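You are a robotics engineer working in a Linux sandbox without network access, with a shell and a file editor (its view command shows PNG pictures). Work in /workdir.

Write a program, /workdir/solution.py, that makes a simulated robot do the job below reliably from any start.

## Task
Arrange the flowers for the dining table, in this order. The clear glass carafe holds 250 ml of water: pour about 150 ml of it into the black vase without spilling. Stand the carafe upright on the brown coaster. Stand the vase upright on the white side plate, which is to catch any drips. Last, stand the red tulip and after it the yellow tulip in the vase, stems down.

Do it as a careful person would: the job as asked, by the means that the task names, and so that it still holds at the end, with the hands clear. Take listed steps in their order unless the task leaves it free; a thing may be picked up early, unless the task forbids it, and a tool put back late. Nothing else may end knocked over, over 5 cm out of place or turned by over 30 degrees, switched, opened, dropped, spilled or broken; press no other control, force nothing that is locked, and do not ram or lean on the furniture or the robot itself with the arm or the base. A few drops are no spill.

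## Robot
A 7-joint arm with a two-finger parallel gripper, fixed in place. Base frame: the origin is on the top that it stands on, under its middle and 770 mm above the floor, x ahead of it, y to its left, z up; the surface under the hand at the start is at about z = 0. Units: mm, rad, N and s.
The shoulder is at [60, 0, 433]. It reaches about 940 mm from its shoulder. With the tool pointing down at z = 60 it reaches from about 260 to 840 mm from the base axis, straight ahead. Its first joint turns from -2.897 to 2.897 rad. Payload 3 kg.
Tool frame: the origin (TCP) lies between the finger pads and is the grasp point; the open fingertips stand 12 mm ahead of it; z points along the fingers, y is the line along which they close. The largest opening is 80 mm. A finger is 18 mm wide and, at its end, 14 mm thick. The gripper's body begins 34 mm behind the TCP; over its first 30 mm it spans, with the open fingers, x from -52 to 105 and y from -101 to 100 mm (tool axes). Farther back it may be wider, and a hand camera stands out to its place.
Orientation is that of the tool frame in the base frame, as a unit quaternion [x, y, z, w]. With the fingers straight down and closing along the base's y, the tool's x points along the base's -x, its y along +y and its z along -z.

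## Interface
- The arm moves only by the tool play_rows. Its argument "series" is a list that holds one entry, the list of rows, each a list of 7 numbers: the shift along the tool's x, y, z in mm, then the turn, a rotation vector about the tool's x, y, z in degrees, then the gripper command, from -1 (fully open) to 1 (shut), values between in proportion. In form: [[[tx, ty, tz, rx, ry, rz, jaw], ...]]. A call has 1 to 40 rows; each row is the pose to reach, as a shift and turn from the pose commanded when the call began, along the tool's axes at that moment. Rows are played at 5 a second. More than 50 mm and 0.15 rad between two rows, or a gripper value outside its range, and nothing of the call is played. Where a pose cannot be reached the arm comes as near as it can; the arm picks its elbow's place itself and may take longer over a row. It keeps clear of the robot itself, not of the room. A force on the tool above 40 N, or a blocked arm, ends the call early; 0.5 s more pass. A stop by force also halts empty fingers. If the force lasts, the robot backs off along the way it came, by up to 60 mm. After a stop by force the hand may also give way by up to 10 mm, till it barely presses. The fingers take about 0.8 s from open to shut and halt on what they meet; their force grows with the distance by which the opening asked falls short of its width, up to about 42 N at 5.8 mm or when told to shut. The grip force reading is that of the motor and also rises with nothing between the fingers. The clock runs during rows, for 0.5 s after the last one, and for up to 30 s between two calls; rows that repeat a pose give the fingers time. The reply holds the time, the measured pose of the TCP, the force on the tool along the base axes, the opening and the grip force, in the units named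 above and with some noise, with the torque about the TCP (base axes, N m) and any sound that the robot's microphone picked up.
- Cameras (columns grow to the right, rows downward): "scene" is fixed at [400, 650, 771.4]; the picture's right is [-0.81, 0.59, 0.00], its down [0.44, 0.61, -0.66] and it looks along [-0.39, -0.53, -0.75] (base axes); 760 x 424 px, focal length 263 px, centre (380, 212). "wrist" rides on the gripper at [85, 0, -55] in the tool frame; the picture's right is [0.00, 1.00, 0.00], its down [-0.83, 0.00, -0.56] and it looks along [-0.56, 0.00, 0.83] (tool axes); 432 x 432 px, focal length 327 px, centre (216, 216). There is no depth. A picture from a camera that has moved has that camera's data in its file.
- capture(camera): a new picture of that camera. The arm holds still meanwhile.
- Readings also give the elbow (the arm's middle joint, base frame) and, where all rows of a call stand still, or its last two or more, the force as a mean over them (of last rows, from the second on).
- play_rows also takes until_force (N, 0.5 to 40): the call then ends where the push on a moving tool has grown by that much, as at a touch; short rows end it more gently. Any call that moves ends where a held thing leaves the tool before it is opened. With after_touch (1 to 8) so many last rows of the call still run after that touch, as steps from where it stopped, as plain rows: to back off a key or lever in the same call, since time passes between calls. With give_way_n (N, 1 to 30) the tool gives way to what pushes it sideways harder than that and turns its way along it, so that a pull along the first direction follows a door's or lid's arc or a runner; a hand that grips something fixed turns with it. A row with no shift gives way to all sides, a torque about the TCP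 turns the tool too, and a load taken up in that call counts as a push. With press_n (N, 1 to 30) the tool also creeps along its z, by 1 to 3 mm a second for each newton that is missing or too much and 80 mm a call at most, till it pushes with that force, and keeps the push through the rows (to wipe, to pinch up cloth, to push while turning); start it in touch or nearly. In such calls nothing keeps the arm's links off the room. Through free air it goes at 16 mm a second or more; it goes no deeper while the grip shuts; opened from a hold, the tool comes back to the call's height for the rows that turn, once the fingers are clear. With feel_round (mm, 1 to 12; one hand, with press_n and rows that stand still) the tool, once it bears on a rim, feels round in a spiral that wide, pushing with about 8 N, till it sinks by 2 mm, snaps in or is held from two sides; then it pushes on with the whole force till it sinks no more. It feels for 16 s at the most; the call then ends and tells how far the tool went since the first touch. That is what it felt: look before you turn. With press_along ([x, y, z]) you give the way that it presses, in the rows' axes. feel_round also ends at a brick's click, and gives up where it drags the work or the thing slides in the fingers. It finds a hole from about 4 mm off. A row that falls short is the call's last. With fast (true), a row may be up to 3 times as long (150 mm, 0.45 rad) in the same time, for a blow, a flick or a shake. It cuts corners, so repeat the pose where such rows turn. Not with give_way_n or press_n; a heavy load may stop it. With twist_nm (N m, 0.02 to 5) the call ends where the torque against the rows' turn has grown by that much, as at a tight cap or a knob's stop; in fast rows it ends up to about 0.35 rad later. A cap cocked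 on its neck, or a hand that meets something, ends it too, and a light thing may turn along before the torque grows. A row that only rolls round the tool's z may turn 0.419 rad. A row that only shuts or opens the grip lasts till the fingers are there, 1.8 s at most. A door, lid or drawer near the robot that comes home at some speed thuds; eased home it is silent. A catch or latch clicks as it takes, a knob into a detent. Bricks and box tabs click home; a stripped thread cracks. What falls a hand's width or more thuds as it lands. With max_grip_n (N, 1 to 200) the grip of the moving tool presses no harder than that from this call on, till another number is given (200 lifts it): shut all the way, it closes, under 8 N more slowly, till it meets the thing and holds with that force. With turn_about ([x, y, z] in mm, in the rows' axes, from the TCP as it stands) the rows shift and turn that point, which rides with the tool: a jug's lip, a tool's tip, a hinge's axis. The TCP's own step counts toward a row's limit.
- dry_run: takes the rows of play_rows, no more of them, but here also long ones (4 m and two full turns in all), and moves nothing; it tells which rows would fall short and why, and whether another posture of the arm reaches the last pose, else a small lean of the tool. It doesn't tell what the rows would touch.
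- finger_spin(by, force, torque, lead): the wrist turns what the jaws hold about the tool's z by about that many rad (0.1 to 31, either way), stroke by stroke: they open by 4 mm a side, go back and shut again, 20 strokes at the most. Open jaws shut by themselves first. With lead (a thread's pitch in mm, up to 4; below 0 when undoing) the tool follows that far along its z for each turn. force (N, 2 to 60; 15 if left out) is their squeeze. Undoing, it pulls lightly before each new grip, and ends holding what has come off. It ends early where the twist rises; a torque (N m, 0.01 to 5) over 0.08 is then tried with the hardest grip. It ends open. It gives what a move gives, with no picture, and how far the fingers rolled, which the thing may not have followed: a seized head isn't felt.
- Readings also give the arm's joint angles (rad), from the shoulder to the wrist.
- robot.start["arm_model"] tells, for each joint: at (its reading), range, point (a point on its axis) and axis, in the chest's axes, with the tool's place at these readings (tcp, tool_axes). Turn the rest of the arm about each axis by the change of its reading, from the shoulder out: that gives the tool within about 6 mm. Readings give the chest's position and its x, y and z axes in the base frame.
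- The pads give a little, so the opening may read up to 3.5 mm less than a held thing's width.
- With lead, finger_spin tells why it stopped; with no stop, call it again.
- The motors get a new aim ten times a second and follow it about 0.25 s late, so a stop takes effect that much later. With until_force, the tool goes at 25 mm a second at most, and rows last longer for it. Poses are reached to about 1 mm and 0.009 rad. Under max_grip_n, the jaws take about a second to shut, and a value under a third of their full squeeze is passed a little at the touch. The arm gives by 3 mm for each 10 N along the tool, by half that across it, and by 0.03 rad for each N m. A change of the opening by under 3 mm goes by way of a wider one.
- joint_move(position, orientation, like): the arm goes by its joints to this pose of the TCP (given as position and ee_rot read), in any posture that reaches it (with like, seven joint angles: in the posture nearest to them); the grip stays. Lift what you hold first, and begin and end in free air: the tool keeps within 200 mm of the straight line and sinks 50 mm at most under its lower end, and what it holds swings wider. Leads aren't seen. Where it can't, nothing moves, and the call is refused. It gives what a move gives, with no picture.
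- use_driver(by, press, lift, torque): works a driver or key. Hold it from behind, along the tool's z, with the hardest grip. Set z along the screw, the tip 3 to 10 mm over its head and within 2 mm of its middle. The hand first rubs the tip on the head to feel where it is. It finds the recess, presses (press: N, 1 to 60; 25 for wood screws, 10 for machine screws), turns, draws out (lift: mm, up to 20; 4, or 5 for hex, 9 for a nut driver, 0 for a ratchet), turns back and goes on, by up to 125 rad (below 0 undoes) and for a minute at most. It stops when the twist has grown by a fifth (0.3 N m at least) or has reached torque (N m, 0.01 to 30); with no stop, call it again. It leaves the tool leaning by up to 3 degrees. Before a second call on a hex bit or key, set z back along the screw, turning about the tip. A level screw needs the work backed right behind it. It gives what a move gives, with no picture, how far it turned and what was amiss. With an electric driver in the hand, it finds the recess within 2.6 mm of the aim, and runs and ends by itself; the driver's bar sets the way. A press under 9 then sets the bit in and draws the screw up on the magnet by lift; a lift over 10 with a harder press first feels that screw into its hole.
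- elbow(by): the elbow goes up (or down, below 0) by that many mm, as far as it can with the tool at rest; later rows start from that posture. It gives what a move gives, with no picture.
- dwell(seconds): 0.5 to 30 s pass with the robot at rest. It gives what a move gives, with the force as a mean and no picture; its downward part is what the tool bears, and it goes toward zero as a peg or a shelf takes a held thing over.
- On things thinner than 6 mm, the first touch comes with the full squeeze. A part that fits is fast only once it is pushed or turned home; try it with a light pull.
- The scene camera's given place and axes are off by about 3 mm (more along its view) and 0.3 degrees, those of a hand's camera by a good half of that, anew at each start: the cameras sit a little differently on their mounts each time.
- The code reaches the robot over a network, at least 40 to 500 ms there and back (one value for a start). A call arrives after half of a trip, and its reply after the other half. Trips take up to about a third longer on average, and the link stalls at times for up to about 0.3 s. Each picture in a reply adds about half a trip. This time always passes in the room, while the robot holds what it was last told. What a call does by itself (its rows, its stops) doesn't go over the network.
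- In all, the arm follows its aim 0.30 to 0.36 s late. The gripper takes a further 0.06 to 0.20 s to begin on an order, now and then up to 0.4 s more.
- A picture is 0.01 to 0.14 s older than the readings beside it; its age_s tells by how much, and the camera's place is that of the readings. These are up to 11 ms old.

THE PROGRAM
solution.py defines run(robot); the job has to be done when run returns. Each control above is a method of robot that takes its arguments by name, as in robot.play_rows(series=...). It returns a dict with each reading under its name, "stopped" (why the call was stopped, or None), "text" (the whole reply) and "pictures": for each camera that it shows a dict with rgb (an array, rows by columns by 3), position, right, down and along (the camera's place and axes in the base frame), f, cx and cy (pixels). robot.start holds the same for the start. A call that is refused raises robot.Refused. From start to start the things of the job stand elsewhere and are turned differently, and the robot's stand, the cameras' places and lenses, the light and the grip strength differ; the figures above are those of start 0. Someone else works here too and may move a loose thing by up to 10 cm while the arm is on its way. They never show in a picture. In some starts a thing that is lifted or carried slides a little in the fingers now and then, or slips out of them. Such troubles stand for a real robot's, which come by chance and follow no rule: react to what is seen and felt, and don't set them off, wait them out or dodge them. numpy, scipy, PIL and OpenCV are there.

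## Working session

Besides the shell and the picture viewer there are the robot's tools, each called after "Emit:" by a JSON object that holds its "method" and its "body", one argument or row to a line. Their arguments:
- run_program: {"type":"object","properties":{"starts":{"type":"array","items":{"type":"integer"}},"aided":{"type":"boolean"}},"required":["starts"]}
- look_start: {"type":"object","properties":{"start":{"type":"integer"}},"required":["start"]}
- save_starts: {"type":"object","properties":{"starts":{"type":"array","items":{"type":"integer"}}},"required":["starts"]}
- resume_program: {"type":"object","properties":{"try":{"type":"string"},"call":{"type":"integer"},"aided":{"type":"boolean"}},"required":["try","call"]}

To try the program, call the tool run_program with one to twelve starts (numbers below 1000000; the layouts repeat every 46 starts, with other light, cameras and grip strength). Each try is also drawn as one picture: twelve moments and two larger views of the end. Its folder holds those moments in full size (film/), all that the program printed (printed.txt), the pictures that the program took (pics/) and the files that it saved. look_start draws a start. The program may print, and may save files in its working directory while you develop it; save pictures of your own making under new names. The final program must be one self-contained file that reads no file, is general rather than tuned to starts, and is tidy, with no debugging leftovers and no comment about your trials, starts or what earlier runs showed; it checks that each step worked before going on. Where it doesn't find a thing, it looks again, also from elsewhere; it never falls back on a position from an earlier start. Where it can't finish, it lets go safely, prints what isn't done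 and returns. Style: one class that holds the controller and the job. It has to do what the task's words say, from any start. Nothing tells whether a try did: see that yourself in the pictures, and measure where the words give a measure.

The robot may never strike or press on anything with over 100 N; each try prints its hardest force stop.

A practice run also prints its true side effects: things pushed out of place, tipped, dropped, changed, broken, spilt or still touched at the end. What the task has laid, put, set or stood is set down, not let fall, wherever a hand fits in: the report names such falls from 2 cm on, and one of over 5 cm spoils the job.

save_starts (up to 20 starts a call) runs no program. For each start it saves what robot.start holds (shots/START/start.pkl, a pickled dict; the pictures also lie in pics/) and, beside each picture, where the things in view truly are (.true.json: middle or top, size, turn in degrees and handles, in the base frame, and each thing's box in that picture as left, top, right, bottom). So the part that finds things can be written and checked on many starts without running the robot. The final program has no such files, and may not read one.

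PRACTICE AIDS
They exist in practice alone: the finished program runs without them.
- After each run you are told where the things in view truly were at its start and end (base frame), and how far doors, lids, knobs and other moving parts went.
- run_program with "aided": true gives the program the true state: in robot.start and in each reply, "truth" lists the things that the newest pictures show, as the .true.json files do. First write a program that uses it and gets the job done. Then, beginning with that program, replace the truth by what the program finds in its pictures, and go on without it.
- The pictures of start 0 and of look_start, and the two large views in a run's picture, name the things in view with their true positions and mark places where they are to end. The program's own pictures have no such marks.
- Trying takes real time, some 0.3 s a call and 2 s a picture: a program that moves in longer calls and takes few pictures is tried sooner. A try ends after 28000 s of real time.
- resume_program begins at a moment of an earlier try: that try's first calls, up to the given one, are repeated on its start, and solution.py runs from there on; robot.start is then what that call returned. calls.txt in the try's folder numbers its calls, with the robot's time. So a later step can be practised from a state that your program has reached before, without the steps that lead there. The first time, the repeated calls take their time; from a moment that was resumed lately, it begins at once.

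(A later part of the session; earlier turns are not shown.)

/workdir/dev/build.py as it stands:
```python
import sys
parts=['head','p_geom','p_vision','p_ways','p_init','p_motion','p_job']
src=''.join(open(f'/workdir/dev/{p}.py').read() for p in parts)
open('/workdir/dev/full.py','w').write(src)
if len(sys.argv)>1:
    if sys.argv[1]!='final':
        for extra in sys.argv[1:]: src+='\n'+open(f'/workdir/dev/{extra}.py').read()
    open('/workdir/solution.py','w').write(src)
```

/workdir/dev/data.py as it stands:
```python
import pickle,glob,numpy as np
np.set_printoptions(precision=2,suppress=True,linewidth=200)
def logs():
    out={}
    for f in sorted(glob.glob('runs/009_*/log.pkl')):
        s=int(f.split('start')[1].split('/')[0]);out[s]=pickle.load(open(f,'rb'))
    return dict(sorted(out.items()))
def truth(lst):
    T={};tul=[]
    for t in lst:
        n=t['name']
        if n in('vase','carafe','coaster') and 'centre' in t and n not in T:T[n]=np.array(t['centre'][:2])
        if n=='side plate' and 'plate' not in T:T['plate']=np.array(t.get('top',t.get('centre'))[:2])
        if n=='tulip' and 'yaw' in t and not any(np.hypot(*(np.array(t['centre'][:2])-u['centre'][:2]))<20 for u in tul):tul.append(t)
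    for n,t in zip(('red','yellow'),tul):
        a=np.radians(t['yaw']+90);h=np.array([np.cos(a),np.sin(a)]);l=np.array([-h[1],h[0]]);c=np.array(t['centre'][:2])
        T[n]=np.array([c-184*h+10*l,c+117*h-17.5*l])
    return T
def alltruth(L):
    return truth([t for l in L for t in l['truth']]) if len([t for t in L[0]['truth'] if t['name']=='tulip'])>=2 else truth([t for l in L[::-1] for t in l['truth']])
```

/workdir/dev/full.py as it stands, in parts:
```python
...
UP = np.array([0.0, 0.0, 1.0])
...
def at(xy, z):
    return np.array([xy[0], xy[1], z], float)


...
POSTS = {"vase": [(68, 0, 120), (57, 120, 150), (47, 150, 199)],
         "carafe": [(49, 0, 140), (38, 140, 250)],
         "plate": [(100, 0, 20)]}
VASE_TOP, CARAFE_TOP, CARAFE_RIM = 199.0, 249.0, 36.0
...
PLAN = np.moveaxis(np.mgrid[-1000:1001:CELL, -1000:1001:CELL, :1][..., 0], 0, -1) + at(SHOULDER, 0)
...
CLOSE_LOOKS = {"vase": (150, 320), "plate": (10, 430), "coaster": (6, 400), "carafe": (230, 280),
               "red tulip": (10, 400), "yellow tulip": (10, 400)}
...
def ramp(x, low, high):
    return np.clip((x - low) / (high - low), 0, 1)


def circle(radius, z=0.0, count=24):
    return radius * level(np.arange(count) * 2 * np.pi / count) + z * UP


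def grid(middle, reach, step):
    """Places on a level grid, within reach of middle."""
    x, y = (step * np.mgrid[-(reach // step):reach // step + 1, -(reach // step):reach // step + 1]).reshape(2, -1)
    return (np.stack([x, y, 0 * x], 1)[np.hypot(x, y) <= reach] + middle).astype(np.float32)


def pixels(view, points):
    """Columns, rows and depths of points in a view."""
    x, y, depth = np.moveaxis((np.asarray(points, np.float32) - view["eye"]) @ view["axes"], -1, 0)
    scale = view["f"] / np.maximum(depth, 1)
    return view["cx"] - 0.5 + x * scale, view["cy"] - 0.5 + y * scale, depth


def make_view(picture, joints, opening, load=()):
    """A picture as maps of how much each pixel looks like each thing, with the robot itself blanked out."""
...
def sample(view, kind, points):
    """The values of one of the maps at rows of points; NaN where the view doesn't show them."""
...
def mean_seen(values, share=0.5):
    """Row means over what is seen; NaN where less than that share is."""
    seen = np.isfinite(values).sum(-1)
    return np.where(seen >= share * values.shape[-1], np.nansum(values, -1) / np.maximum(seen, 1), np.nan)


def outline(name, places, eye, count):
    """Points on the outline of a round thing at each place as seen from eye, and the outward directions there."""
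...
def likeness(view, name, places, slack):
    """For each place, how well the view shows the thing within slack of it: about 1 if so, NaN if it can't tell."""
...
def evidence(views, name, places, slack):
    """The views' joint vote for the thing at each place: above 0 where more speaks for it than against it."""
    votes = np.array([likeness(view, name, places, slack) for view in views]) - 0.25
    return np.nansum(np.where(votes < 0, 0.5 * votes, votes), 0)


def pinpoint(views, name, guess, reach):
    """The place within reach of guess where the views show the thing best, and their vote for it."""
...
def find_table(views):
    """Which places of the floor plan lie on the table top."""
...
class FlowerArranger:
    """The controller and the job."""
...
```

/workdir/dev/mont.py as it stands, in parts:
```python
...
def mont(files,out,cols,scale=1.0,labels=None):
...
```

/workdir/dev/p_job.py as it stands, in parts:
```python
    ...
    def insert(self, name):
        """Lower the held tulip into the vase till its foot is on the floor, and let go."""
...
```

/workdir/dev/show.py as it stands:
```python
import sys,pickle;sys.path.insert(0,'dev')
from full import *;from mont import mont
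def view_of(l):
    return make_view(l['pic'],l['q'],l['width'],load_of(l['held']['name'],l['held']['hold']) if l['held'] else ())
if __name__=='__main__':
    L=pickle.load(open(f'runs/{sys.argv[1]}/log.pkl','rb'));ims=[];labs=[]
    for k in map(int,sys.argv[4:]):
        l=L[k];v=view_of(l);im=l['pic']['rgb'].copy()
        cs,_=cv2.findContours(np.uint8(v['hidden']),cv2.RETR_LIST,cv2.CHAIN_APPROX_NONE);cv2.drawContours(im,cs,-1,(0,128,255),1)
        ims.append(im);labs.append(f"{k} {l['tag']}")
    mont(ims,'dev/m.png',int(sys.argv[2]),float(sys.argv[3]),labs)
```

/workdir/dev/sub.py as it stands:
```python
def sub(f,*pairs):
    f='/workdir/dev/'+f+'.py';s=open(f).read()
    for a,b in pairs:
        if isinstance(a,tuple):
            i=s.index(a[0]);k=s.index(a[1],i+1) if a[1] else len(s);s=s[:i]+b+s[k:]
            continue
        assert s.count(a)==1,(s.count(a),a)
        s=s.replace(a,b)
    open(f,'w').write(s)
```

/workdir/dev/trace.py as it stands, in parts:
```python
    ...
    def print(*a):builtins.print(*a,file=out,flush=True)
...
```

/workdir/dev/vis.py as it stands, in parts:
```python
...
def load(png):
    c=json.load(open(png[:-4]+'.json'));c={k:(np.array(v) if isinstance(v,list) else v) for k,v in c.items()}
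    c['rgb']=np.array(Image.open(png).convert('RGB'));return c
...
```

View /workdir/dev/m.png

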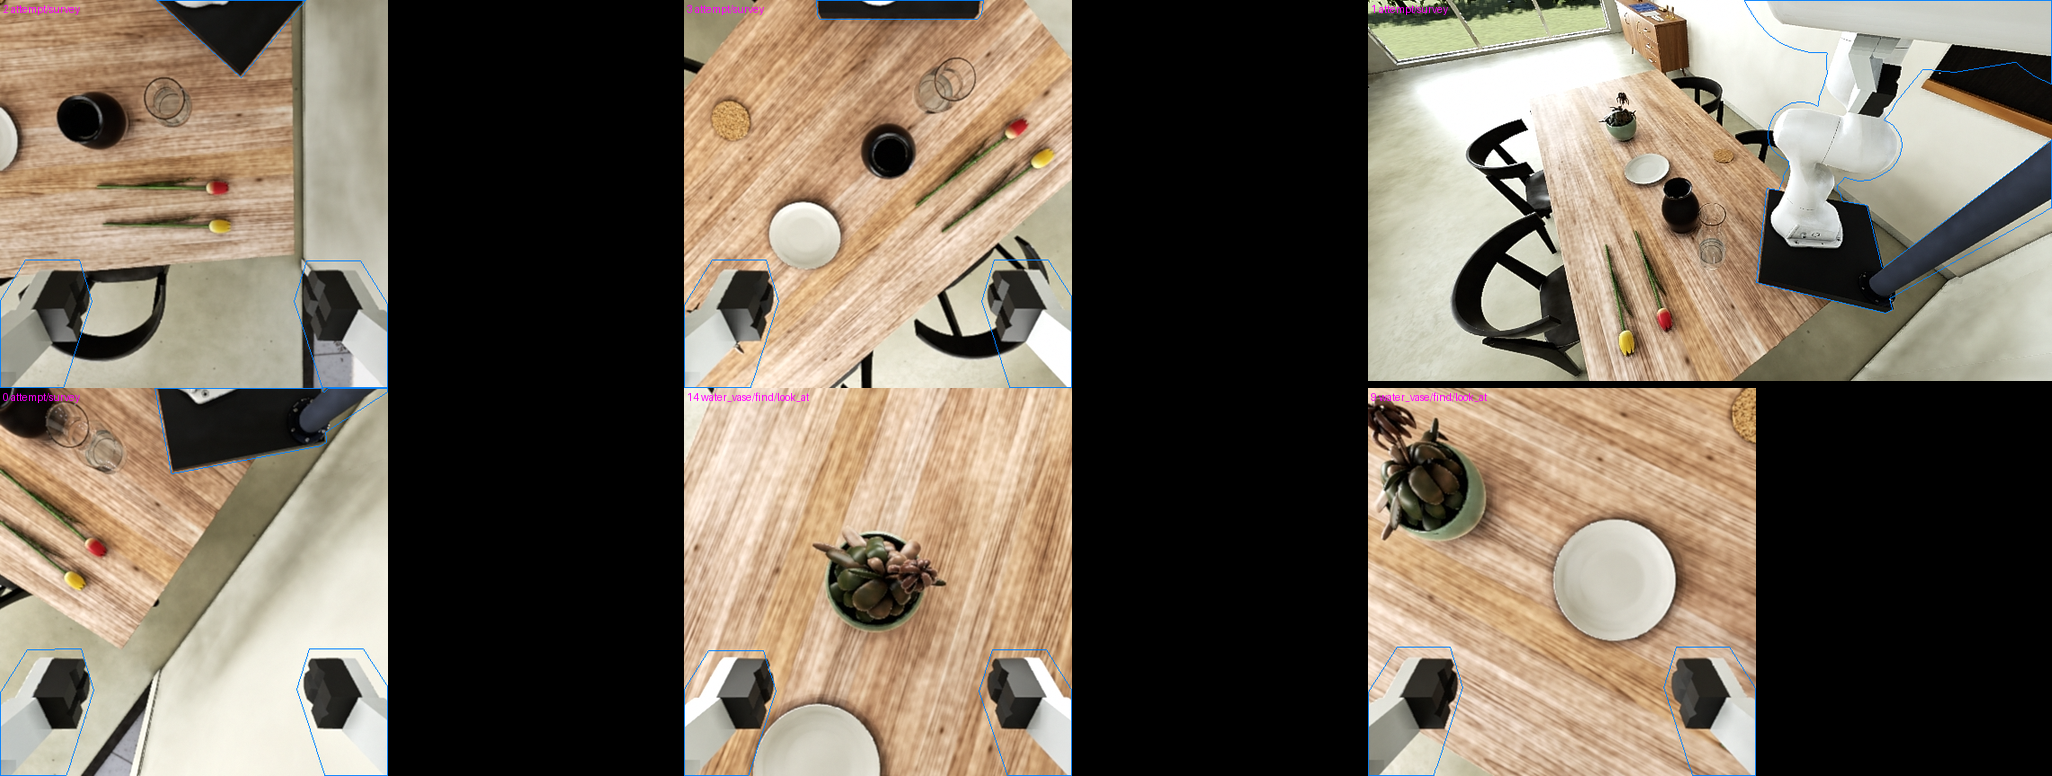

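```bash
cd /workdir && grep -n LOC runs/012_start2/trace.txt | head -14; cat dev/ev1.py; cat > dev/t1.py <<'E'
import sys,pickle;sys.path.insert(0,'dev')
from show import *
L=pickle.load(open('runs/012_start2/log.pkl','rb'))
true=np.array([304,136,0.])
vs=[view_of(l) for l in L[:7]]
t=find_table(vs);P=PLAN[t]
v=evidence(vs,'carafe',P,8)
for i in np.argsort(-v)[:6]:print(P[i],v[i].round(2),[round(float(likeness(w,'carafe',P[i][None],8)[0]),2) for w in vs])
d=np.linalg.norm(P-true,axis=1)
for i in np.argsort(d)[:4]:print(P[i],v[i].round(2),[round(float(likeness(w,'carafe',P[i][None],8)[0]),2) for w in vs])
E
python3 dev/t1.py
```

```text
13:  LOC vase True [441.   25.6   0. ] 0
14:  LOC plate True [ 684.6 -207.     0. ] 0
15:  LOC coaster True [ 363.8 -385.9    0. ] 0
16:  LOC carafe True [ 748.2 -223.8    0. ] 0
17:  LOC red tulip True [406.7 336.8   0. ] 130
18:  LOC yellow tulip True [483.8 415.1   0. ] 130
21:  LOC coaster True [ 367.7 -389.     0. ] 0
24:  LOC vase True [442.   24.8   0. ] 0
27:  LOC carafe False [ 748.2 -223.8    0. ] 0
30:  LOC carafe True [ 842.2 -395.8    0. ] 0
34:  LOC carafe True [ 891.1 -418.     0. ] 0
39:  LOC coaster True [ 368.9 -390.9    0. ] 0
43:  LOC vase True [442.7  24.2   0. ] 0
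47:  LOC carafe True [ 891.4 -416.9    0. ] 0
import sys,time;sys.path.insert(0,'dev')
from data import *;from mont import mont
exec(open('dev/head.py').read()+open('dev/p_geom.py').read()+open('dev/p_vision.py').read())
ims=[];labs=[]
for s,L in logs().items():
    if len(sys.argv)>1 and str(s) not in sys.argv[1:]:continue
    T=alltruth(L);t0=time.time()
    V=[make_view(l['pic'],l['q'],l['width']) for l in L if l['tag']=='survey']
    table=find_table(V);G=PLAN[table];cov=table
    out=f'{s:2d} '
    for n in('carafe',):
        p=T[n]
        e=evidence(V,n,G,8);d=np.hypot(*(G[:,:2]-p).T)
        k=np.where(d>60,e,-9).argmax()
        out+=f'{n[:4]} {e[d<20].max():.2f}/{e[k]:.2f} ({G[k,0]:.0f},{G[k,1]:.0f}) | '
    C=find_clutter(V,table,[(*T['vase'],110),(*T['plate'],115),(*T['carafe'],70),(*T['coaster'],60)])
    im=np.uint8(np.dstack([table*120+cov*135,table*120,table*120]))
    for x,y,r,_,_ in C:cv2.circle(im,(int((y+1000)/8),int((x-60+1000)/8)),int(r/8),(0,255,0))
    im=[l for l in L if l['cam']=='scene'][-1]['pic']['rgb'].copy();v=[v for v in V if v['cx']>300][-1]
    for x,y,r,_,h in C:
        for z in(0,h):cv2.polylines(im,[np.int32(np.stack(pixels(v,circle(r,z)+[x,y,0])[:2],1))],True,(0,255,0))
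    im[v['hidden']]=im[v['hidden']]//2+np.uint8([0,0,100])
    ims.append(im);labs.append(str(s))
    pl=[t for l in L for t in l['truth'] if 'succ' in t['name']]
    print(out,f'{time.time()-t0:.1f}s',np.round(C)[:,:3].tolist() if C else '',pl[0].get('centre')+pl[0]['size'] if pl else '',flush=True)
mont(ims,'dev/m.png',3,0.75,labs)
[ 748. -224.    0.] 0.71 [nan, 0.73, nan, 0.02, 0.01, nan, 0.72]
[300. 136.   0.] 0.67 [0.43, 0.41, 0.43, 0.32, 0.05, nan, 0.42]
[ 748. -216.    0.] 0.56 [nan, 0.65, nan, 0.02, 0.0, nan, 0.65]
[ 420. -392.    0.] 0.42 [nan, 0.64, nan, 0.0, 0.0, 0.0, 0.65]
[ 164. -136.    0.] 0.42 [nan, 0.49, nan, 0.0, 0.0, 0.0, 0.8]
[ 756. -216.    0.] 0.4 [nan, 0.57, nan, 0.02, 0.0, nan, 0.57]
[308. 136.   0.] 0.31 [0.39, 0.17, 0.37, 0.38, 0.23, nan, 0.21]
[300. 136.   0.] 0.67 [0.43, 0.41, 0.43, 0.32, 0.05, nan, 0.42]
[308. 144.   0.] -0.21 [0.13, 0.09, 0.09, 0.32, 0.27, nan, 0.1]
[308. 128.   0.] 0.18 [0.44, 0.25, 0.08, 0.18, 0.33, nan, 0.27]
```

```bash
cd /workdir && cat dev/data.py; cat > dev/t1.py <<'E'
import sys,pickle,glob;sys.path.insert(0,'dev')
from show import *
np.set_printoptions(precision=2,suppress=True,linewidth=200)
for f in sorted(glob.glob('runs/009*/log.pkl')+glob.glob('runs/01[02]*/log.pkl')):
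    L=pickle.load(open(f,'rb'))
    p=[t for l in L for t in l['truth'] or [] if t['name']=='carafe'][0]['centre'];p=at(p,0)
    rows=[]
    for l in L:
        if 'survey' not in l['tag'] or l['cam']!='wrist':continue
        v=make_view(l['pic'],l['q'],l['width'])
        r,g,b=np.log(cv2.GaussianBlur(np.float32(l['pic']['rgb']),(0,0),.6)+8).transpose(2,0,1)
        v['maps'].update(w=r-g,t=g-b,b=g)
        e,o=outline('carafe',np.float32(p[None]),v['eye'],24)
        if not np.isfinite(sample(v,'wood',e+14*o)).all():continue
        rows.append([np.median(sample(v,k,pts)) for k in 'wtb' for pts in (e-14*o,e+14*o)])
    if rows:
        m=np.median(rows,0);print(f[5:16],len(rows),m,m[1::2]-m[::2])
E
python3 dev/t1.py
```

```text
import pickle,glob,numpy as np
np.set_printoptions(precision=2,suppress=True,linewidth=200)
def logs():
    out={}
    for f in sorted(glob.glob('runs/009_*/log.pkl')):
        s=int(f.split('start')[1].split('/')[0]);out[s]=pickle.load(open(f,'rb'))
    return dict(sorted(out.items()))
def truth(lst):
    T={};tul=[]
    for t in lst:
        n=t['name']
        if n in('vase','carafe','coaster') and 'centre' in t and n not in T:T[n]=np.array(t['centre'][:2])
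        if n=='side plate' and 'plate' not in T:T['plate']=np.array(t.get('top',t.get('centre'))[:2])
        if n=='tulip' and 'yaw' in t and not any(np.hypot(*(np.array(t['centre'][:2])-u['centre'][:2]))<20 for u in tul):tul.append(t)
    for n,t in zip(('red','yellow'),tul):
        a=np.radians(t['yaw']+90);h=np.array([np.cos(a),np.sin(a)]);l=np.array([-h[1],h[0]]);c=np.array(t['centre'][:2])
        T[n]=np.array([c-184*h+10*l,c+117*h-17.5*l])
    return T
def alltruth(L):
    return truth([t for l in L for t in l['truth']]) if len([t for t in L[0]['truth'] if t['name']=='tulip'])>=2 else truth([t for l in L[::-1] for t in l['truth']])
009_start1/ 2 [0.11 0.18 0.16 0.19 4.89 5.07] [0.07 0.03 0.18]
009_start10 1 [0.12 0.16 0.14 0.16 4.92 5.13] [0.04 0.02 0.21]
009_start12 2 [0.12 0.2  0.15 0.2  4.9  5.02] [0.08 0.05 0.12]
009_start14 2 [0.11 0.2  0.14 0.19 4.75 4.89] [0.08 0.04 0.13]
009_start15 2 [0.1  0.18 0.13 0.17 4.84 4.94] [0.08 0.04 0.1 ]
009_start16 1 [0.12 0.2  0.16 0.2  4.75 4.9 ] [0.08 0.04 0.15]
009_start3/ 3 [0.13 0.24 0.15 0.21 4.78 4.86] [0.11 0.06 0.08]
009_start30 3 [0.18 0.24 0.19 0.23 4.82 5.06] [0.06 0.03 0.25]
009_start33 2 [0.08 0.17 0.11 0.16 4.93 4.98] [0.09 0.05 0.05]
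009_start6/ 2 [0.17 0.22 0.12 0.16 4.79 4.97] [0.06 0.04 0.18]
010_start1/ 3 [0.11 0.17 0.16 0.18 4.9  5.07] [0.06 0.02 0.16]
012_start0/ 3 [0.1  0.19 0.17 0.22 4.88 5.  ] [0.08 0.06 0.12]
012_start2/ 4 [0.14 0.2  0.19 0.23 4.99 5.09] [0.07 0.04 0.1 ]
012_start3/ 4 [0.13 0.22 0.15 0.21 4.73 4.82] [0.09 0.06 0.09]
012_start4/ 2 [0.1  0.16 0.12 0.16 4.83 4.95] [0.05 0.04 0.12]
```

```bash
cd /workdir && cat > dev/ev3.py <<'E'
import sys,pickle,glob,time;sys.path.insert(0,'dev')
from show import *
np.set_printoptions(precision=2,suppress=True,linewidth=200)
for f in sorted(sum((glob.glob(f'runs/{a}*/log.pkl') for a in sys.argv[1:]),[])):
    L=pickle.load(open(f,'rb'))
    if len(L)<8:continue
    p=[t for l in L for t in l['truth'] or [] if t['name']=='carafe'][0]['centre'];p=at(p,0)
    V=[view_of(l) if 'held' in l else make_view(l['pic'],l['q'],l['width']) for l in L[:16] if not l.get('held')]
    S=V[:7];t0=time.time();P=PLAN[find_table(S)]
    e=evidence(S,'carafe',P,8);d=np.linalg.norm(P-p,axis=1);k=np.where(d>60,e,-9).argmax()
    out=f'{f[5:16]:11s} survey {e[d<12].max():.2f}/{e[k]:.2f} ({P[k,0]:.0f},{P[k,1]:.0f}) {time.time()-t0:.1f}s scene '
    e=evidence(S[6:7],'carafe',P,8);out+=f"{e[d<12].max():.2f}/{e[(d>40)&(d<130)].max():.2f} close"
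    worst=(-9,)
    for i,(l,v) in enumerate(zip(L[7:],V[7:])):
        if l['cam']!='wrist':continue
        e=evidence([v],'carafe',P,8);k=np.where(d>60,e,-9).argmax();worst=max(worst,(round(e[k],2),i+7,*P[k,:2].tolist()))
        u,w,dep=pixels(v,p+230*UP)
        if abs(u-216)<70 and abs(w-216)<90 and dep<350:
            q,vote=pinpoint([v],'carafe',p+[13,-9,0],130);out+=f' {vote:.2f}|{np.linalg.norm(q-p):.1f}'
    print(out,'false',*worst,flush=True)
E
python3 dev/ev3.py 009 010 012
```

```text
009_start1/ survey 2.57/1.22 (-108,360) 0.8s scene 0.65/0.19 close 0.55|1.1 false 0.43 7 76.0 368.0
009_start10 survey 0.65/0.58 (372,-456) 0.7s scene 0.21/0.04 close 1.03|0.7 false 0.43 8 -4.0 320.0
009_start12 survey 1.86/0.90 (300,448) 0.7s scene 0.51/0.27 close 0.60|1.7 false 0.43 7 212.0 424.0
009_start14 survey 2.37/1.03 (180,320) 0.9s scene 0.54/-0.03 close 0.59|1.2 false 0.36 9 580.0 56.0
009_start15 survey 1.45/0.96 (-220,-304) 0.6s scene 0.28/0.23 close 1.02|1.3 false 0.43 8 -220.0 -344.0
009_start16 survey 1.97/1.17 (324,-40) 0.9s scene 0.52/0.00 close 1.01|1.8 false 0.43 8 324.0 -224.0
009_start20 survey 0.86/0.35 (92,304) 0.7s scene 0.31/0.21 close 0.68|2.2 false 0.3 9 340.0 -392.0
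009_start24 survey 1.06/0.65 (-156,296) 0.6s scene 0.38/0.18 close 0.46|2.1 false 0.36 9 84.0 288.0
009_start3/ survey 1.76/1.11 (804,400) 0.6s scene 0.29/0.08 close 0.73|1.9 false 0.32 9 412.0 440.0
009_start30 survey 2.45/1.30 (788,328) 0.6s scene 0.48/0.06 close 0.68|1.0 false 0.43 8 956.0 280.0
009_start33 survey 2.24/1.36 (484,24) 0.7s scene 0.51/0.44 close 0.88|1.4 false 0.32 8 92.0 -392.0
009_start6/ survey 1.38/0.97 (708,400) 0.7s scene 0.35/0.10 close 0.53|1.7 false 0.43 8 908.0 328.0
010_start1/ survey 2.03/0.71 (-228,288) 0.7s scene 0.67/0.19 close 0.58|1.0 0.47|1.2 0.46|1.2 0.49|3.9 false 0.33 8 84.0 368.0
012_start0/ survey 1.64/0.41 (28,-312) 0.7s scene 0.13/0.09 close 0.97|1.2 0.85|0.9 0.57|3.9 false 0.35 8 476.0 -64.0
012_start2/ survey 0.67/0.71 (748,-224) 0.7s scene 0.17/-0.00 close false 0.58 9 876.0 -400.0
012_start3/ survey 1.73/0.70 (804,400) 0.6s scene 0.31/0.08 close 0.69|1.8 0.64|2.0 0.59|1.0 false 0.31 8 420.0 440.0
012_start4/ survey 1.31/0.50 (652,-248) 0.7s scene 0.59/-0.05 close 1.01|2.7 0.76|3.1 0.47|4.2 false 0.39 11 852.0 128.0
```

```bash
cd /workdir && cat > dev/e1.py <<'E'
from sub import sub
sub('p_vision',
('''        "carafe": ramp(warm, 0.24, 0.1) * lit,
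''','''        "carafe": 2 * ramp(warm + 0.5 * tan + 0.3 * bright, 0.45, 0.15),
        "clear": ramp(bright, -0.9, -0.6) * ramp(warm, 0.02, 0.08) * ramp(tan, 0.5, 0.4),
'''),
(('''        rings = [sample(view, "rim"''','''    elif name == "coaster"'''),'''        rings = [sample(view, "rim", places[:, None] + circle(CARAFE_RIM + offset, CARAFE_TOP, count))
                 for offset in (0, -slack / 2, slack / 2, -slack - 5, slack + 5)]
        line = ramp(mean_seen((np.max(rings[:3], 0) + rings[0]) / 2 - np.minimum(rings[3], rings[4])), 0.1, 0.7)
        water = ramp(all_round, 0, 0.6) * ramp(mean_seen(sample(view, "wood", edge + 20 * out)), 0.4, 0.8)
        clear = ramp(mean_seen(sample(view, "clear", edge - 15 * out)), 0.4, 0.8)
        both = np.nan_to_num(line, nan=0.3), np.nan_to_num(water, nan=0.3)
        score[shown] = np.where(np.isnan(line) & np.isnan(water), np.nan,
                                np.nan_to_num(clear, nan=0.7) * (0.4 * both[0] + 0.25 * both[1] + 0.8 * both[0] * both[1]))
'''))
E
cd dev && python3 e1.py && cd .. && python3 dev/build.py && python3 dev/ev3.py 009 010 012
```

```text
009_start1/ survey 3.57/0.27 (516,232) 0.8s scene 0.88/0.16 close 0.67|2.0 false 0.21 10 388.0 80.0
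009_start10 survey 1.53/0.16 (380,-432) 0.8s scene 0.31/-0.03 close 0.85|0.3 false 0.19 9 164.0 -56.0
009_start12 survey 3.44/0.14 (-68,408) 0.7s scene 0.67/-0.01 close 0.72|2.8 false 0.19 7 212.0 424.0
009_start14 survey 3.61/0.15 (-324,-680) 0.8s scene 0.98/-0.05 close 0.82|1.1 false 0.3 9 572.0 64.0
009_start15 survey 0.60/0.06 (-556,-88) 0.7s scene -0.12/-0.05 close 1.20|1.0 false 0.18 11 708.0 -696.0
009_start16 survey 3.27/0.27 (604,576) 0.9s scene 0.96/0.00 close 0.64|2.8 false 0.36 9 524.0 392.0
009_start20 survey 0.92/0.11 (156,-80) 0.8s scene 0.16/-0.01 close 0.90|2.1 false 0.24 8 156.0 -48.0
009_start24 survey 1.96/0.15 (-156,296) 0.6s scene 0.34/-0.06 close 0.78|1.8 false 0.17 12 628.0 184.0
009_start3/ survey 3.73/0.50 (988,552) 0.7s scene 0.72/0.05 close 0.57|1.6 false 0.22 12 60.0 416.0
009_start30 survey 4.94/0.22 (788,328) 0.6s scene 0.73/-0.01 close 1.20|1.0 false 0.31 10 364.0 456.0
009_start33 survey 1.07/0.26 (484,16) 0.7s scene -0.10/-0.01 close 1.10|1.5 false 0.22 8 444.0 -96.0
009_start6/ survey 3.71/0.08 (180,168) 0.6s scene 0.83/-0.02 close 0.86|1.7 false 0.23 8 572.0 536.0
010_start1/ survey 3.44/0.03 (156,56) 0.7s scene 0.88/0.18 close 0.68|1.3 0.58|1.1 0.59|1.3 1.10|3.9 false 0.18 14 212.0 360.0
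012_start0/ survey 3.57/0.18 (844,288) 0.7s scene 0.62/0.05 close 0.61|0.5 1.06|0.8 1.15|3.9 false 0.29 8 476.0 -64.0
012_start2/ survey 3.14/0.01 (660,240) 0.7s scene 0.69/-0.07 close false 0.34 8 468.0 280.0
012_start3/ survey 3.15/0.33 (996,552) 0.6s scene 0.72/0.05 close 0.62|1.1 0.95|2.0 0.77|1.5 false 0.26 8 444.0 360.0
012_start4/ survey 2.28/0.06 (-244,-760) 0.8s scene 0.66/-0.08 close 0.76|2.1 0.90|2.8 0.69|3.8 false 0.35 11 844.0 136.0
```

```bash
cd /workdir && cat > dev/t1.py <<'E'
import sys,pickle,glob;sys.path.insert(0,'dev')
from show import *
np.set_printoptions(precision=2,suppress=True,linewidth=200)
ims=[]
for f in ('009_start15','009_start33','009_start20'):
    L=pickle.load(open(f'runs/{f}/log.pkl','rb'))
    p=[t for l in L for t in l['truth'] or [] if t['name']=='carafe'][0]['centre'];p=at(p,0)
    for l in L[:7]:
        v=make_view(l['pic'],l['q'],l['width'])
        e,o=outline('carafe',np.float32(p[None]),v['eye'],20)
        s=likeness(v,'carafe',grid(p,6,2),8)
        if np.isnan(s).all():continue
        print(f,l['cam'],np.nanmax(s).round(2),mean_seen(sample(v,'clear',e-15*o)),mean_seen(sample(v,'carafe',e-12*o)),mean_seen(sample(v,'carafe',e+12*o)),mean_seen(sample(v,'wood',e+20*o)))
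        u,w,_=pixels(v,p+100*UP);im=cv2.getRectSubPix(l['pic']['rgb'],(120,120),(float(u),float(w)));ims.append(im)
mont(ims,'dev/m.png',6,1.6,['']*len(ims))
E
python3 dev/t1.py
```

```text
009_start15 scene 0.0 [0.23] [1.99] [1.61] [0.68]
009_start15 scene 0.0 [0.26] [2.] [1.6] [0.69]
009_start15 wrist 1.45 [1.] [1.79] [0.94] [1.]
009_start15 wrist 0.61 [1.] [1.77] [0.92] [1.]
009_start15 scene 0.0 [0.2] [2.] [1.61] [0.69]
009_start33 scene 0.07 [0.31] [1.97] [1.3] [1.]
009_start33 scene 0.05 [0.24] [1.97] [1.3] [1.]
009_start33 wrist 1.45 [1.] [1.64] [0.91] [1.]
009_start33 wrist 1.45 [1.] [1.69] [0.94] [1.]
009_start33 scene 0.07 [0.26] [1.97] [1.33] [1.]
009_start20 scene 0.45 [1.] [1.81] [1.16] [0.99]
009_start20 scene 0.45 [1.] [1.8] [1.15] [0.99]
009_start20 wrist 0.61 [1.] [1.52] [0.88] [1.]
009_start20 wrist 0.61 [1.] [1.47] [0.8] [1.]
009_start20 scene 0.45 [1.] [1.79] [1.14] [0.99]
```

View /workdir/dev/m.png

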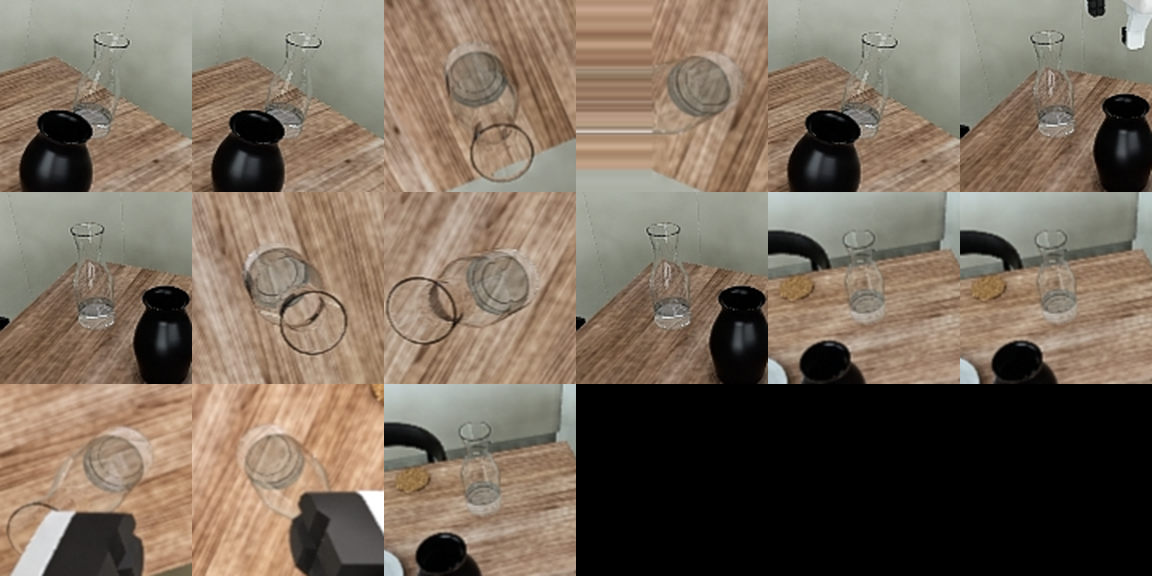

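```bash
cd /workdir && cat > dev/e1.py <<'E'
from sub import sub
sub('p_vision',
('ramp(bright, -0.9, -0.6) * ramp(warm, 0.02, 0.08) * ramp(tan, 0.5, 0.4),','ramp(bright, -1.0, -0.6) * ramp(warm, -0.1, -0.03) * (1 - stem),'),
(('''        both = np.nan_to_num(line''','''    elif name == "coaster"'''),'''        unseen = np.isnan(line) & np.isnan(water)
        line, water, clear = np.nan_to_num(line, nan=0.3), np.nan_to_num(water, nan=0.3), np.nan_to_num(clear, nan=0.7)
        both = 0.9 * line ** 2 + water * (0.25 + 0.6 * line) * (1 if slack > 4 else 0.3)
        score[shown] = np.where(unseen, np.nan, clear * both)
'''))
E
cd dev && python3 e1.py && cd .. && python3 dev/build.py && python3 dev/ev3.py 009 010 012; cat > dev/t1.py <<'E'
import sys,pickle,glob;sys.path.insert(0,'dev')
from show import *
for f in ('010_start1','012_start0','012_start3','012_start4'):
    L=pickle.load(open(f'runs/{f}/log.pkl','rb'))
    l=[l for l in L if l['tag']=='stand_on/find/look_at'][0];p=at([t for t in l['truth'] if t['name']=='carafe'][0]['centre'],6)
    q,v=pinpoint([view_of(l)],'carafe',p+[5,5,0],130);print(f,(q-p).round(1),round(v,2))
E
python3 dev/t1.py
```

```text
009_start1/ survey 3.52/1.19 (-108,360) 0.8s scene 0.92/0.22 close 1.01|1.2 false 0.26 7 116.0 352.0
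009_start10 survey 1.06/0.47 (60,288) 0.7s scene 0.22/-0.04 close 1.21|0.7 false 0.11 9 164.0 -56.0
009_start12 survey 3.21/0.54 (-60,456) 0.7s scene 0.61/-0.02 close 1.02|2.0 false 0.14 10 668.0 264.0
009_start14 survey 4.15/0.98 (180,320) 0.9s scene 1.22/-0.07 close 1.19|1.2 false 0.24 9 556.0 32.0
009_start15 survey 0.73/0.25 (-148,-328) 0.7s scene -0.01/-0.05 close 1.50|1.2 false 0.12 9 452.0 -512.0
009_start16 survey 3.46/1.32 (324,-40) 0.9s scene 1.06/0.00 close 1.04|1.6 false 0.26 9 524.0 400.0
009_start20 survey 0.56/0.35 (92,304) 0.8s scene 0.09/-0.01 close 1.26|2.2 false 0.26 10 516.0 72.0
009_start24 survey 1.94/0.65 (-156,296) 0.6s scene 0.25/-0.06 close 0.77|1.8 false 0.16 9 84.0 288.0
009_start3/ survey 3.42/1.01 (804,400) 0.7s scene 0.69/-0.00 close 0.99|2.1 false 0.23 9 420.0 464.0
009_start30 survey 5.11/1.33 (788,328) 0.7s scene 0.70/-0.03 close 1.50|1.1 false 0.26 8 956.0 280.0
009_start33 survey 2.73/0.83 (484,24) 0.8s scene 0.47/0.00 close 1.42|1.3 false 0.13 8 444.0 -96.0
009_start6/ survey 3.62/0.79 (708,400) 0.7s scene 0.85/-0.04 close 1.16|1.9 false 0.26 9 556.0 344.0
010_start1/ survey 3.30/0.57 (-108,360) 0.7s scene 0.93/0.23 close 1.08|1.1 0.50|1.1 0.55|1.6 1.30|4.0 false 0.26 11 36.0 424.0
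012_start0/ survey 3.86/0.36 (76,-248) 0.8s scene 0.55/-0.01 close 1.02|1.1 1.23|0.8 1.39|4.0 false 0.2 8 476.0 -64.0
012_start2/ survey 2.81/0.94 (748,-224) 0.8s scene 0.65/-0.08 close false 0.24 8 468.0 288.0
012_start3/ survey 2.72/0.63 (804,400) 0.7s scene 0.69/-0.00 close 1.03|1.7 1.04|1.8 0.76|1.1 false 0.26 8 428.0 376.0
012_start4/ survey 2.00/0.32 (212,-56) 0.8s scene 0.60/-0.08 close 1.14|2.7 0.96|2.7 0.64|4.1 false 0.31 12 644.0 392.0
010_start1 [-0.7  0.8  0. ] 0.51
012_start0 [1.9 1.  0. ] 0.65
012_start3 [ 0.3 -2.3  0. ] 0.29
012_start4 [-0.5 -1.5  0. ] 0.5
```

```bash
cd /workdir && cat >> dev/t1.py <<'E'
    v=view_of(l);e,o=outline('carafe',np.float32(q[None]),v['eye'],20)
    rings=[sample(v,'rim',q[None,None]+circle(36+k,249,20)) for k in(0,-4,4,-13,13)]
    print('   clear',mean_seen(sample(v,'clear',e-15*o)),'stem',mean_seen(sample(v,'stem',e-15*o)),[round(float(r.mean()),2) for r in rings])
    ims=globals().get('ims',[])+[l['pic']['rgb'][120:320,116:316]]
mont(ims,'dev/m.png',4,1.4,['']*4)
E
python3 dev/t1.py
```

```text
010_start1 [-0.7  0.8  0. ] 0.51
   clear [0.99949799] stem [0.] [0.88, 0.01, 0.05, 0.04, 0.03]
012_start0 [1.9 1.  0. ] 0.65
   clear [0.98262005] stem [0.] [0.95, 0.0, 0.04, 0.19, 0.02]
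012_start3 [ 0.3 -2.3  0. ] 0.29
   clear [1.] stem [0.] [0.74, 0.0, 0.01, 0.02, 0.0]
012_start4 [-0.5 -1.5  0. ] 0.5
   clear [1.] stem [0.] [0.95, 0.01, 0.05, 0.06, 0.04]
```

View /workdir/dev/m.png

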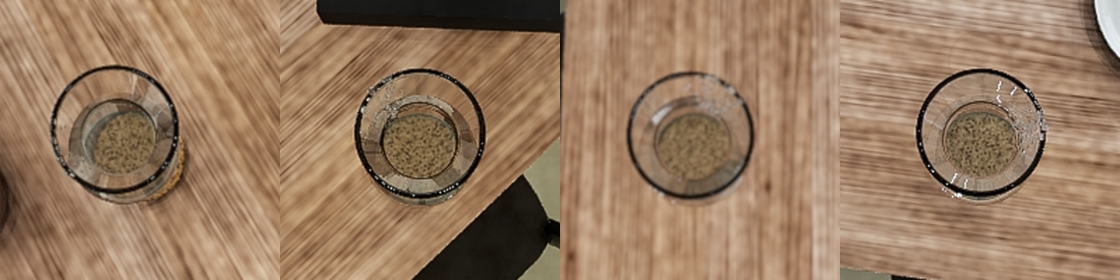

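```bash
cd /workdir && cat > dev/e1.py <<'E'
from sub import sub
sub('p_vision',('return weights @ places / weights.sum(), vote\n','return weights @ places / weights.sum(), max(vote, votes.max())\n'))
sub('p_job',('''        if votes.max() < 0.15:
''','''        for other in {"vase", "plate"} & set(self.places) if name == "carafe" and name in self.votes else ():
            votes[np.linalg.norm(places - self.places[other], axis=1) < POSTS[other][0][0] + 30] = 0
        if votes.max() < 0.15:
'''))
E
cd dev && python3 e1.py && cd .. && python3 dev/build.py && python3 dev/t1.py | grep -v clear; cat > dev/ev4.py <<'E'
import sys,pickle,glob,time;sys.path.insert(0,'dev')
from show import *
from data import truth
class R:start={}
j=FlowerArranger(R)
for f in sorted(sum((glob.glob(f'runs/{a}*/log.pkl') for a in sys.argv[1:]),[])):
    L=pickle.load(open(f,'rb'))
    if len(L)<8:continue
    T=truth([t for l in L for t in l['truth']]);out=''
    S=[make_view(l['pic'],l['q'],l['width']) for l in L[:7]];P=PLAN[find_table(S)]
    P=P[(np.hypot(*(P[:,:2]-T['plate']).T)>130)&(np.hypot(*(P[:,:2]-T['vase']).T)>98)]
    e=evidence(S,'carafe',P,8);d=np.hypot(*(P[:,:2]-T['carafe']).T);out+=f'{e[d<12].max():.2f}/{e[d>60].max():.2f} '
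    for n in('vase','plate','coaster','carafe'):
        h,dist=CLOSE_LOOKS[n];p=at(T[n],0);tv=[];fv=[]
        for l in L[7:16]:
            if l['cam']!='wrist' or l.get('held'):continue
            v=make_view(l['pic'],l['q'],l['width']);u,w,dep=pixels(v,p+h*UP)
            if abs(u-216)<70 and abs(w-216)<90 and dep<dist+70:tv.append(pinpoint([v],n,p+[13,-9,0],60)[1])
            mid=v['eye']+v['axes'][:,2]*v['eye'][2]/-min(v['axes'][2,2],-.3)
            if np.linalg.norm(at(mid,0)-p)>260:fv.append(pinpoint([v],n,at(mid,0),160)[1])
        out+=f'| {n[:4]} {min(tv+[9]):.2f}/{max(fv+[-9]):.2f} '
    print(f[5:16],out,flush=True)
E
python3 dev/ev4.py 009 010 012
```

```text
010_start1 [-0.7  0.8  0. ] 0.65
012_start0 [1.9 1.  0. ] 0.65
012_start3 [ 0.3 -2.3  0. ] 0.65
012_start4 [-0.5 -1.5  0. ] 0.65
009_start1/ 3.52/1.19 | vase 0.74/0.00 | plat 0.75/-0.09 | coas 1.17/0.20 | cara 1.01/0.08 
009_start10 1.06/0.47 | vase 0.71/0.00 | plat 0.75/-0.08 | coas 0.91/0.06 | cara 1.21/0.08 
009_start12 3.21/0.54 | vase 0.71/0.25 | plat 0.75/-0.05 | coas 1.00/0.06 | cara 1.02/0.08 
009_start14 4.15/0.98 | vase 0.63/0.00 | plat 0.75/0.00 | coas 0.91/0.13 | cara 1.19/0.06 
009_start15 0.73/0.25 | vase 0.69/0.00 | plat 0.75/-0.08 | coas 1.25/0.07 | cara 1.50/0.08 
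009_start16 3.46/1.32 | vase 0.70/0.00 | plat 0.75/-0.08 | coas 1.25/0.18 | cara 1.04/0.10 
009_start20 0.56/0.35 | vase 0.72/0.08 | plat 0.74/-0.10 | coas 0.82/0.19 | cara 1.26/0.08 
009_start24 1.94/0.65 | vase 0.67/0.00 | plat 0.75/-0.06 | coas 1.01/0.01 | cara 0.91/0.07 
009_start3/ 3.42/1.01 | vase 0.60/0.00 | plat 0.75/-0.05 | coas 0.91/0.14 | cara 0.99/0.05 
009_start30 5.11/1.33 | vase 0.75/0.00 | plat 0.75/-0.11 | coas 1.04/0.11 | cara 1.50/0.05 
009_start33 2.73/0.25 | vase 0.66/0.00 | plat 0.75/-0.04 | coas 1.39/0.22 | cara 1.42/0.06 
009_start6/ 3.62/0.68 | vase 0.61/0.00 | plat 0.75/-0.06 | coas 1.32/0.14 | cara 1.16/-0.01 
010_start1/ 3.30/0.57 | vase 0.75/-0.07 | plat 9.00/0.10 | coas 0.71/-9.00 | cara 0.79/-0.07 
012_start0/ 3.86/0.36 | vase 0.67/0.00 | plat 9.00/0.15 | coas 0.81/-0.12 | cara 1.02/0.00 
012_start2/ 2.81/0.50 | vase 0.62/0.28 | plat 0.74/-0.12 | coas 0.88/0.09 | cara 9.00/0.21 
012_start3/ 2.72/0.63 | vase 0.60/0.00 | plat 9.00/0.27 | coas 0.97/0.00 | cara 0.76/0.26 
012_start4/ 2.00/0.30 | vase 0.70/0.00 | plat 9.00/0.04 | coas 1.00/-0.08 | cara 0.64/-0.02 
```

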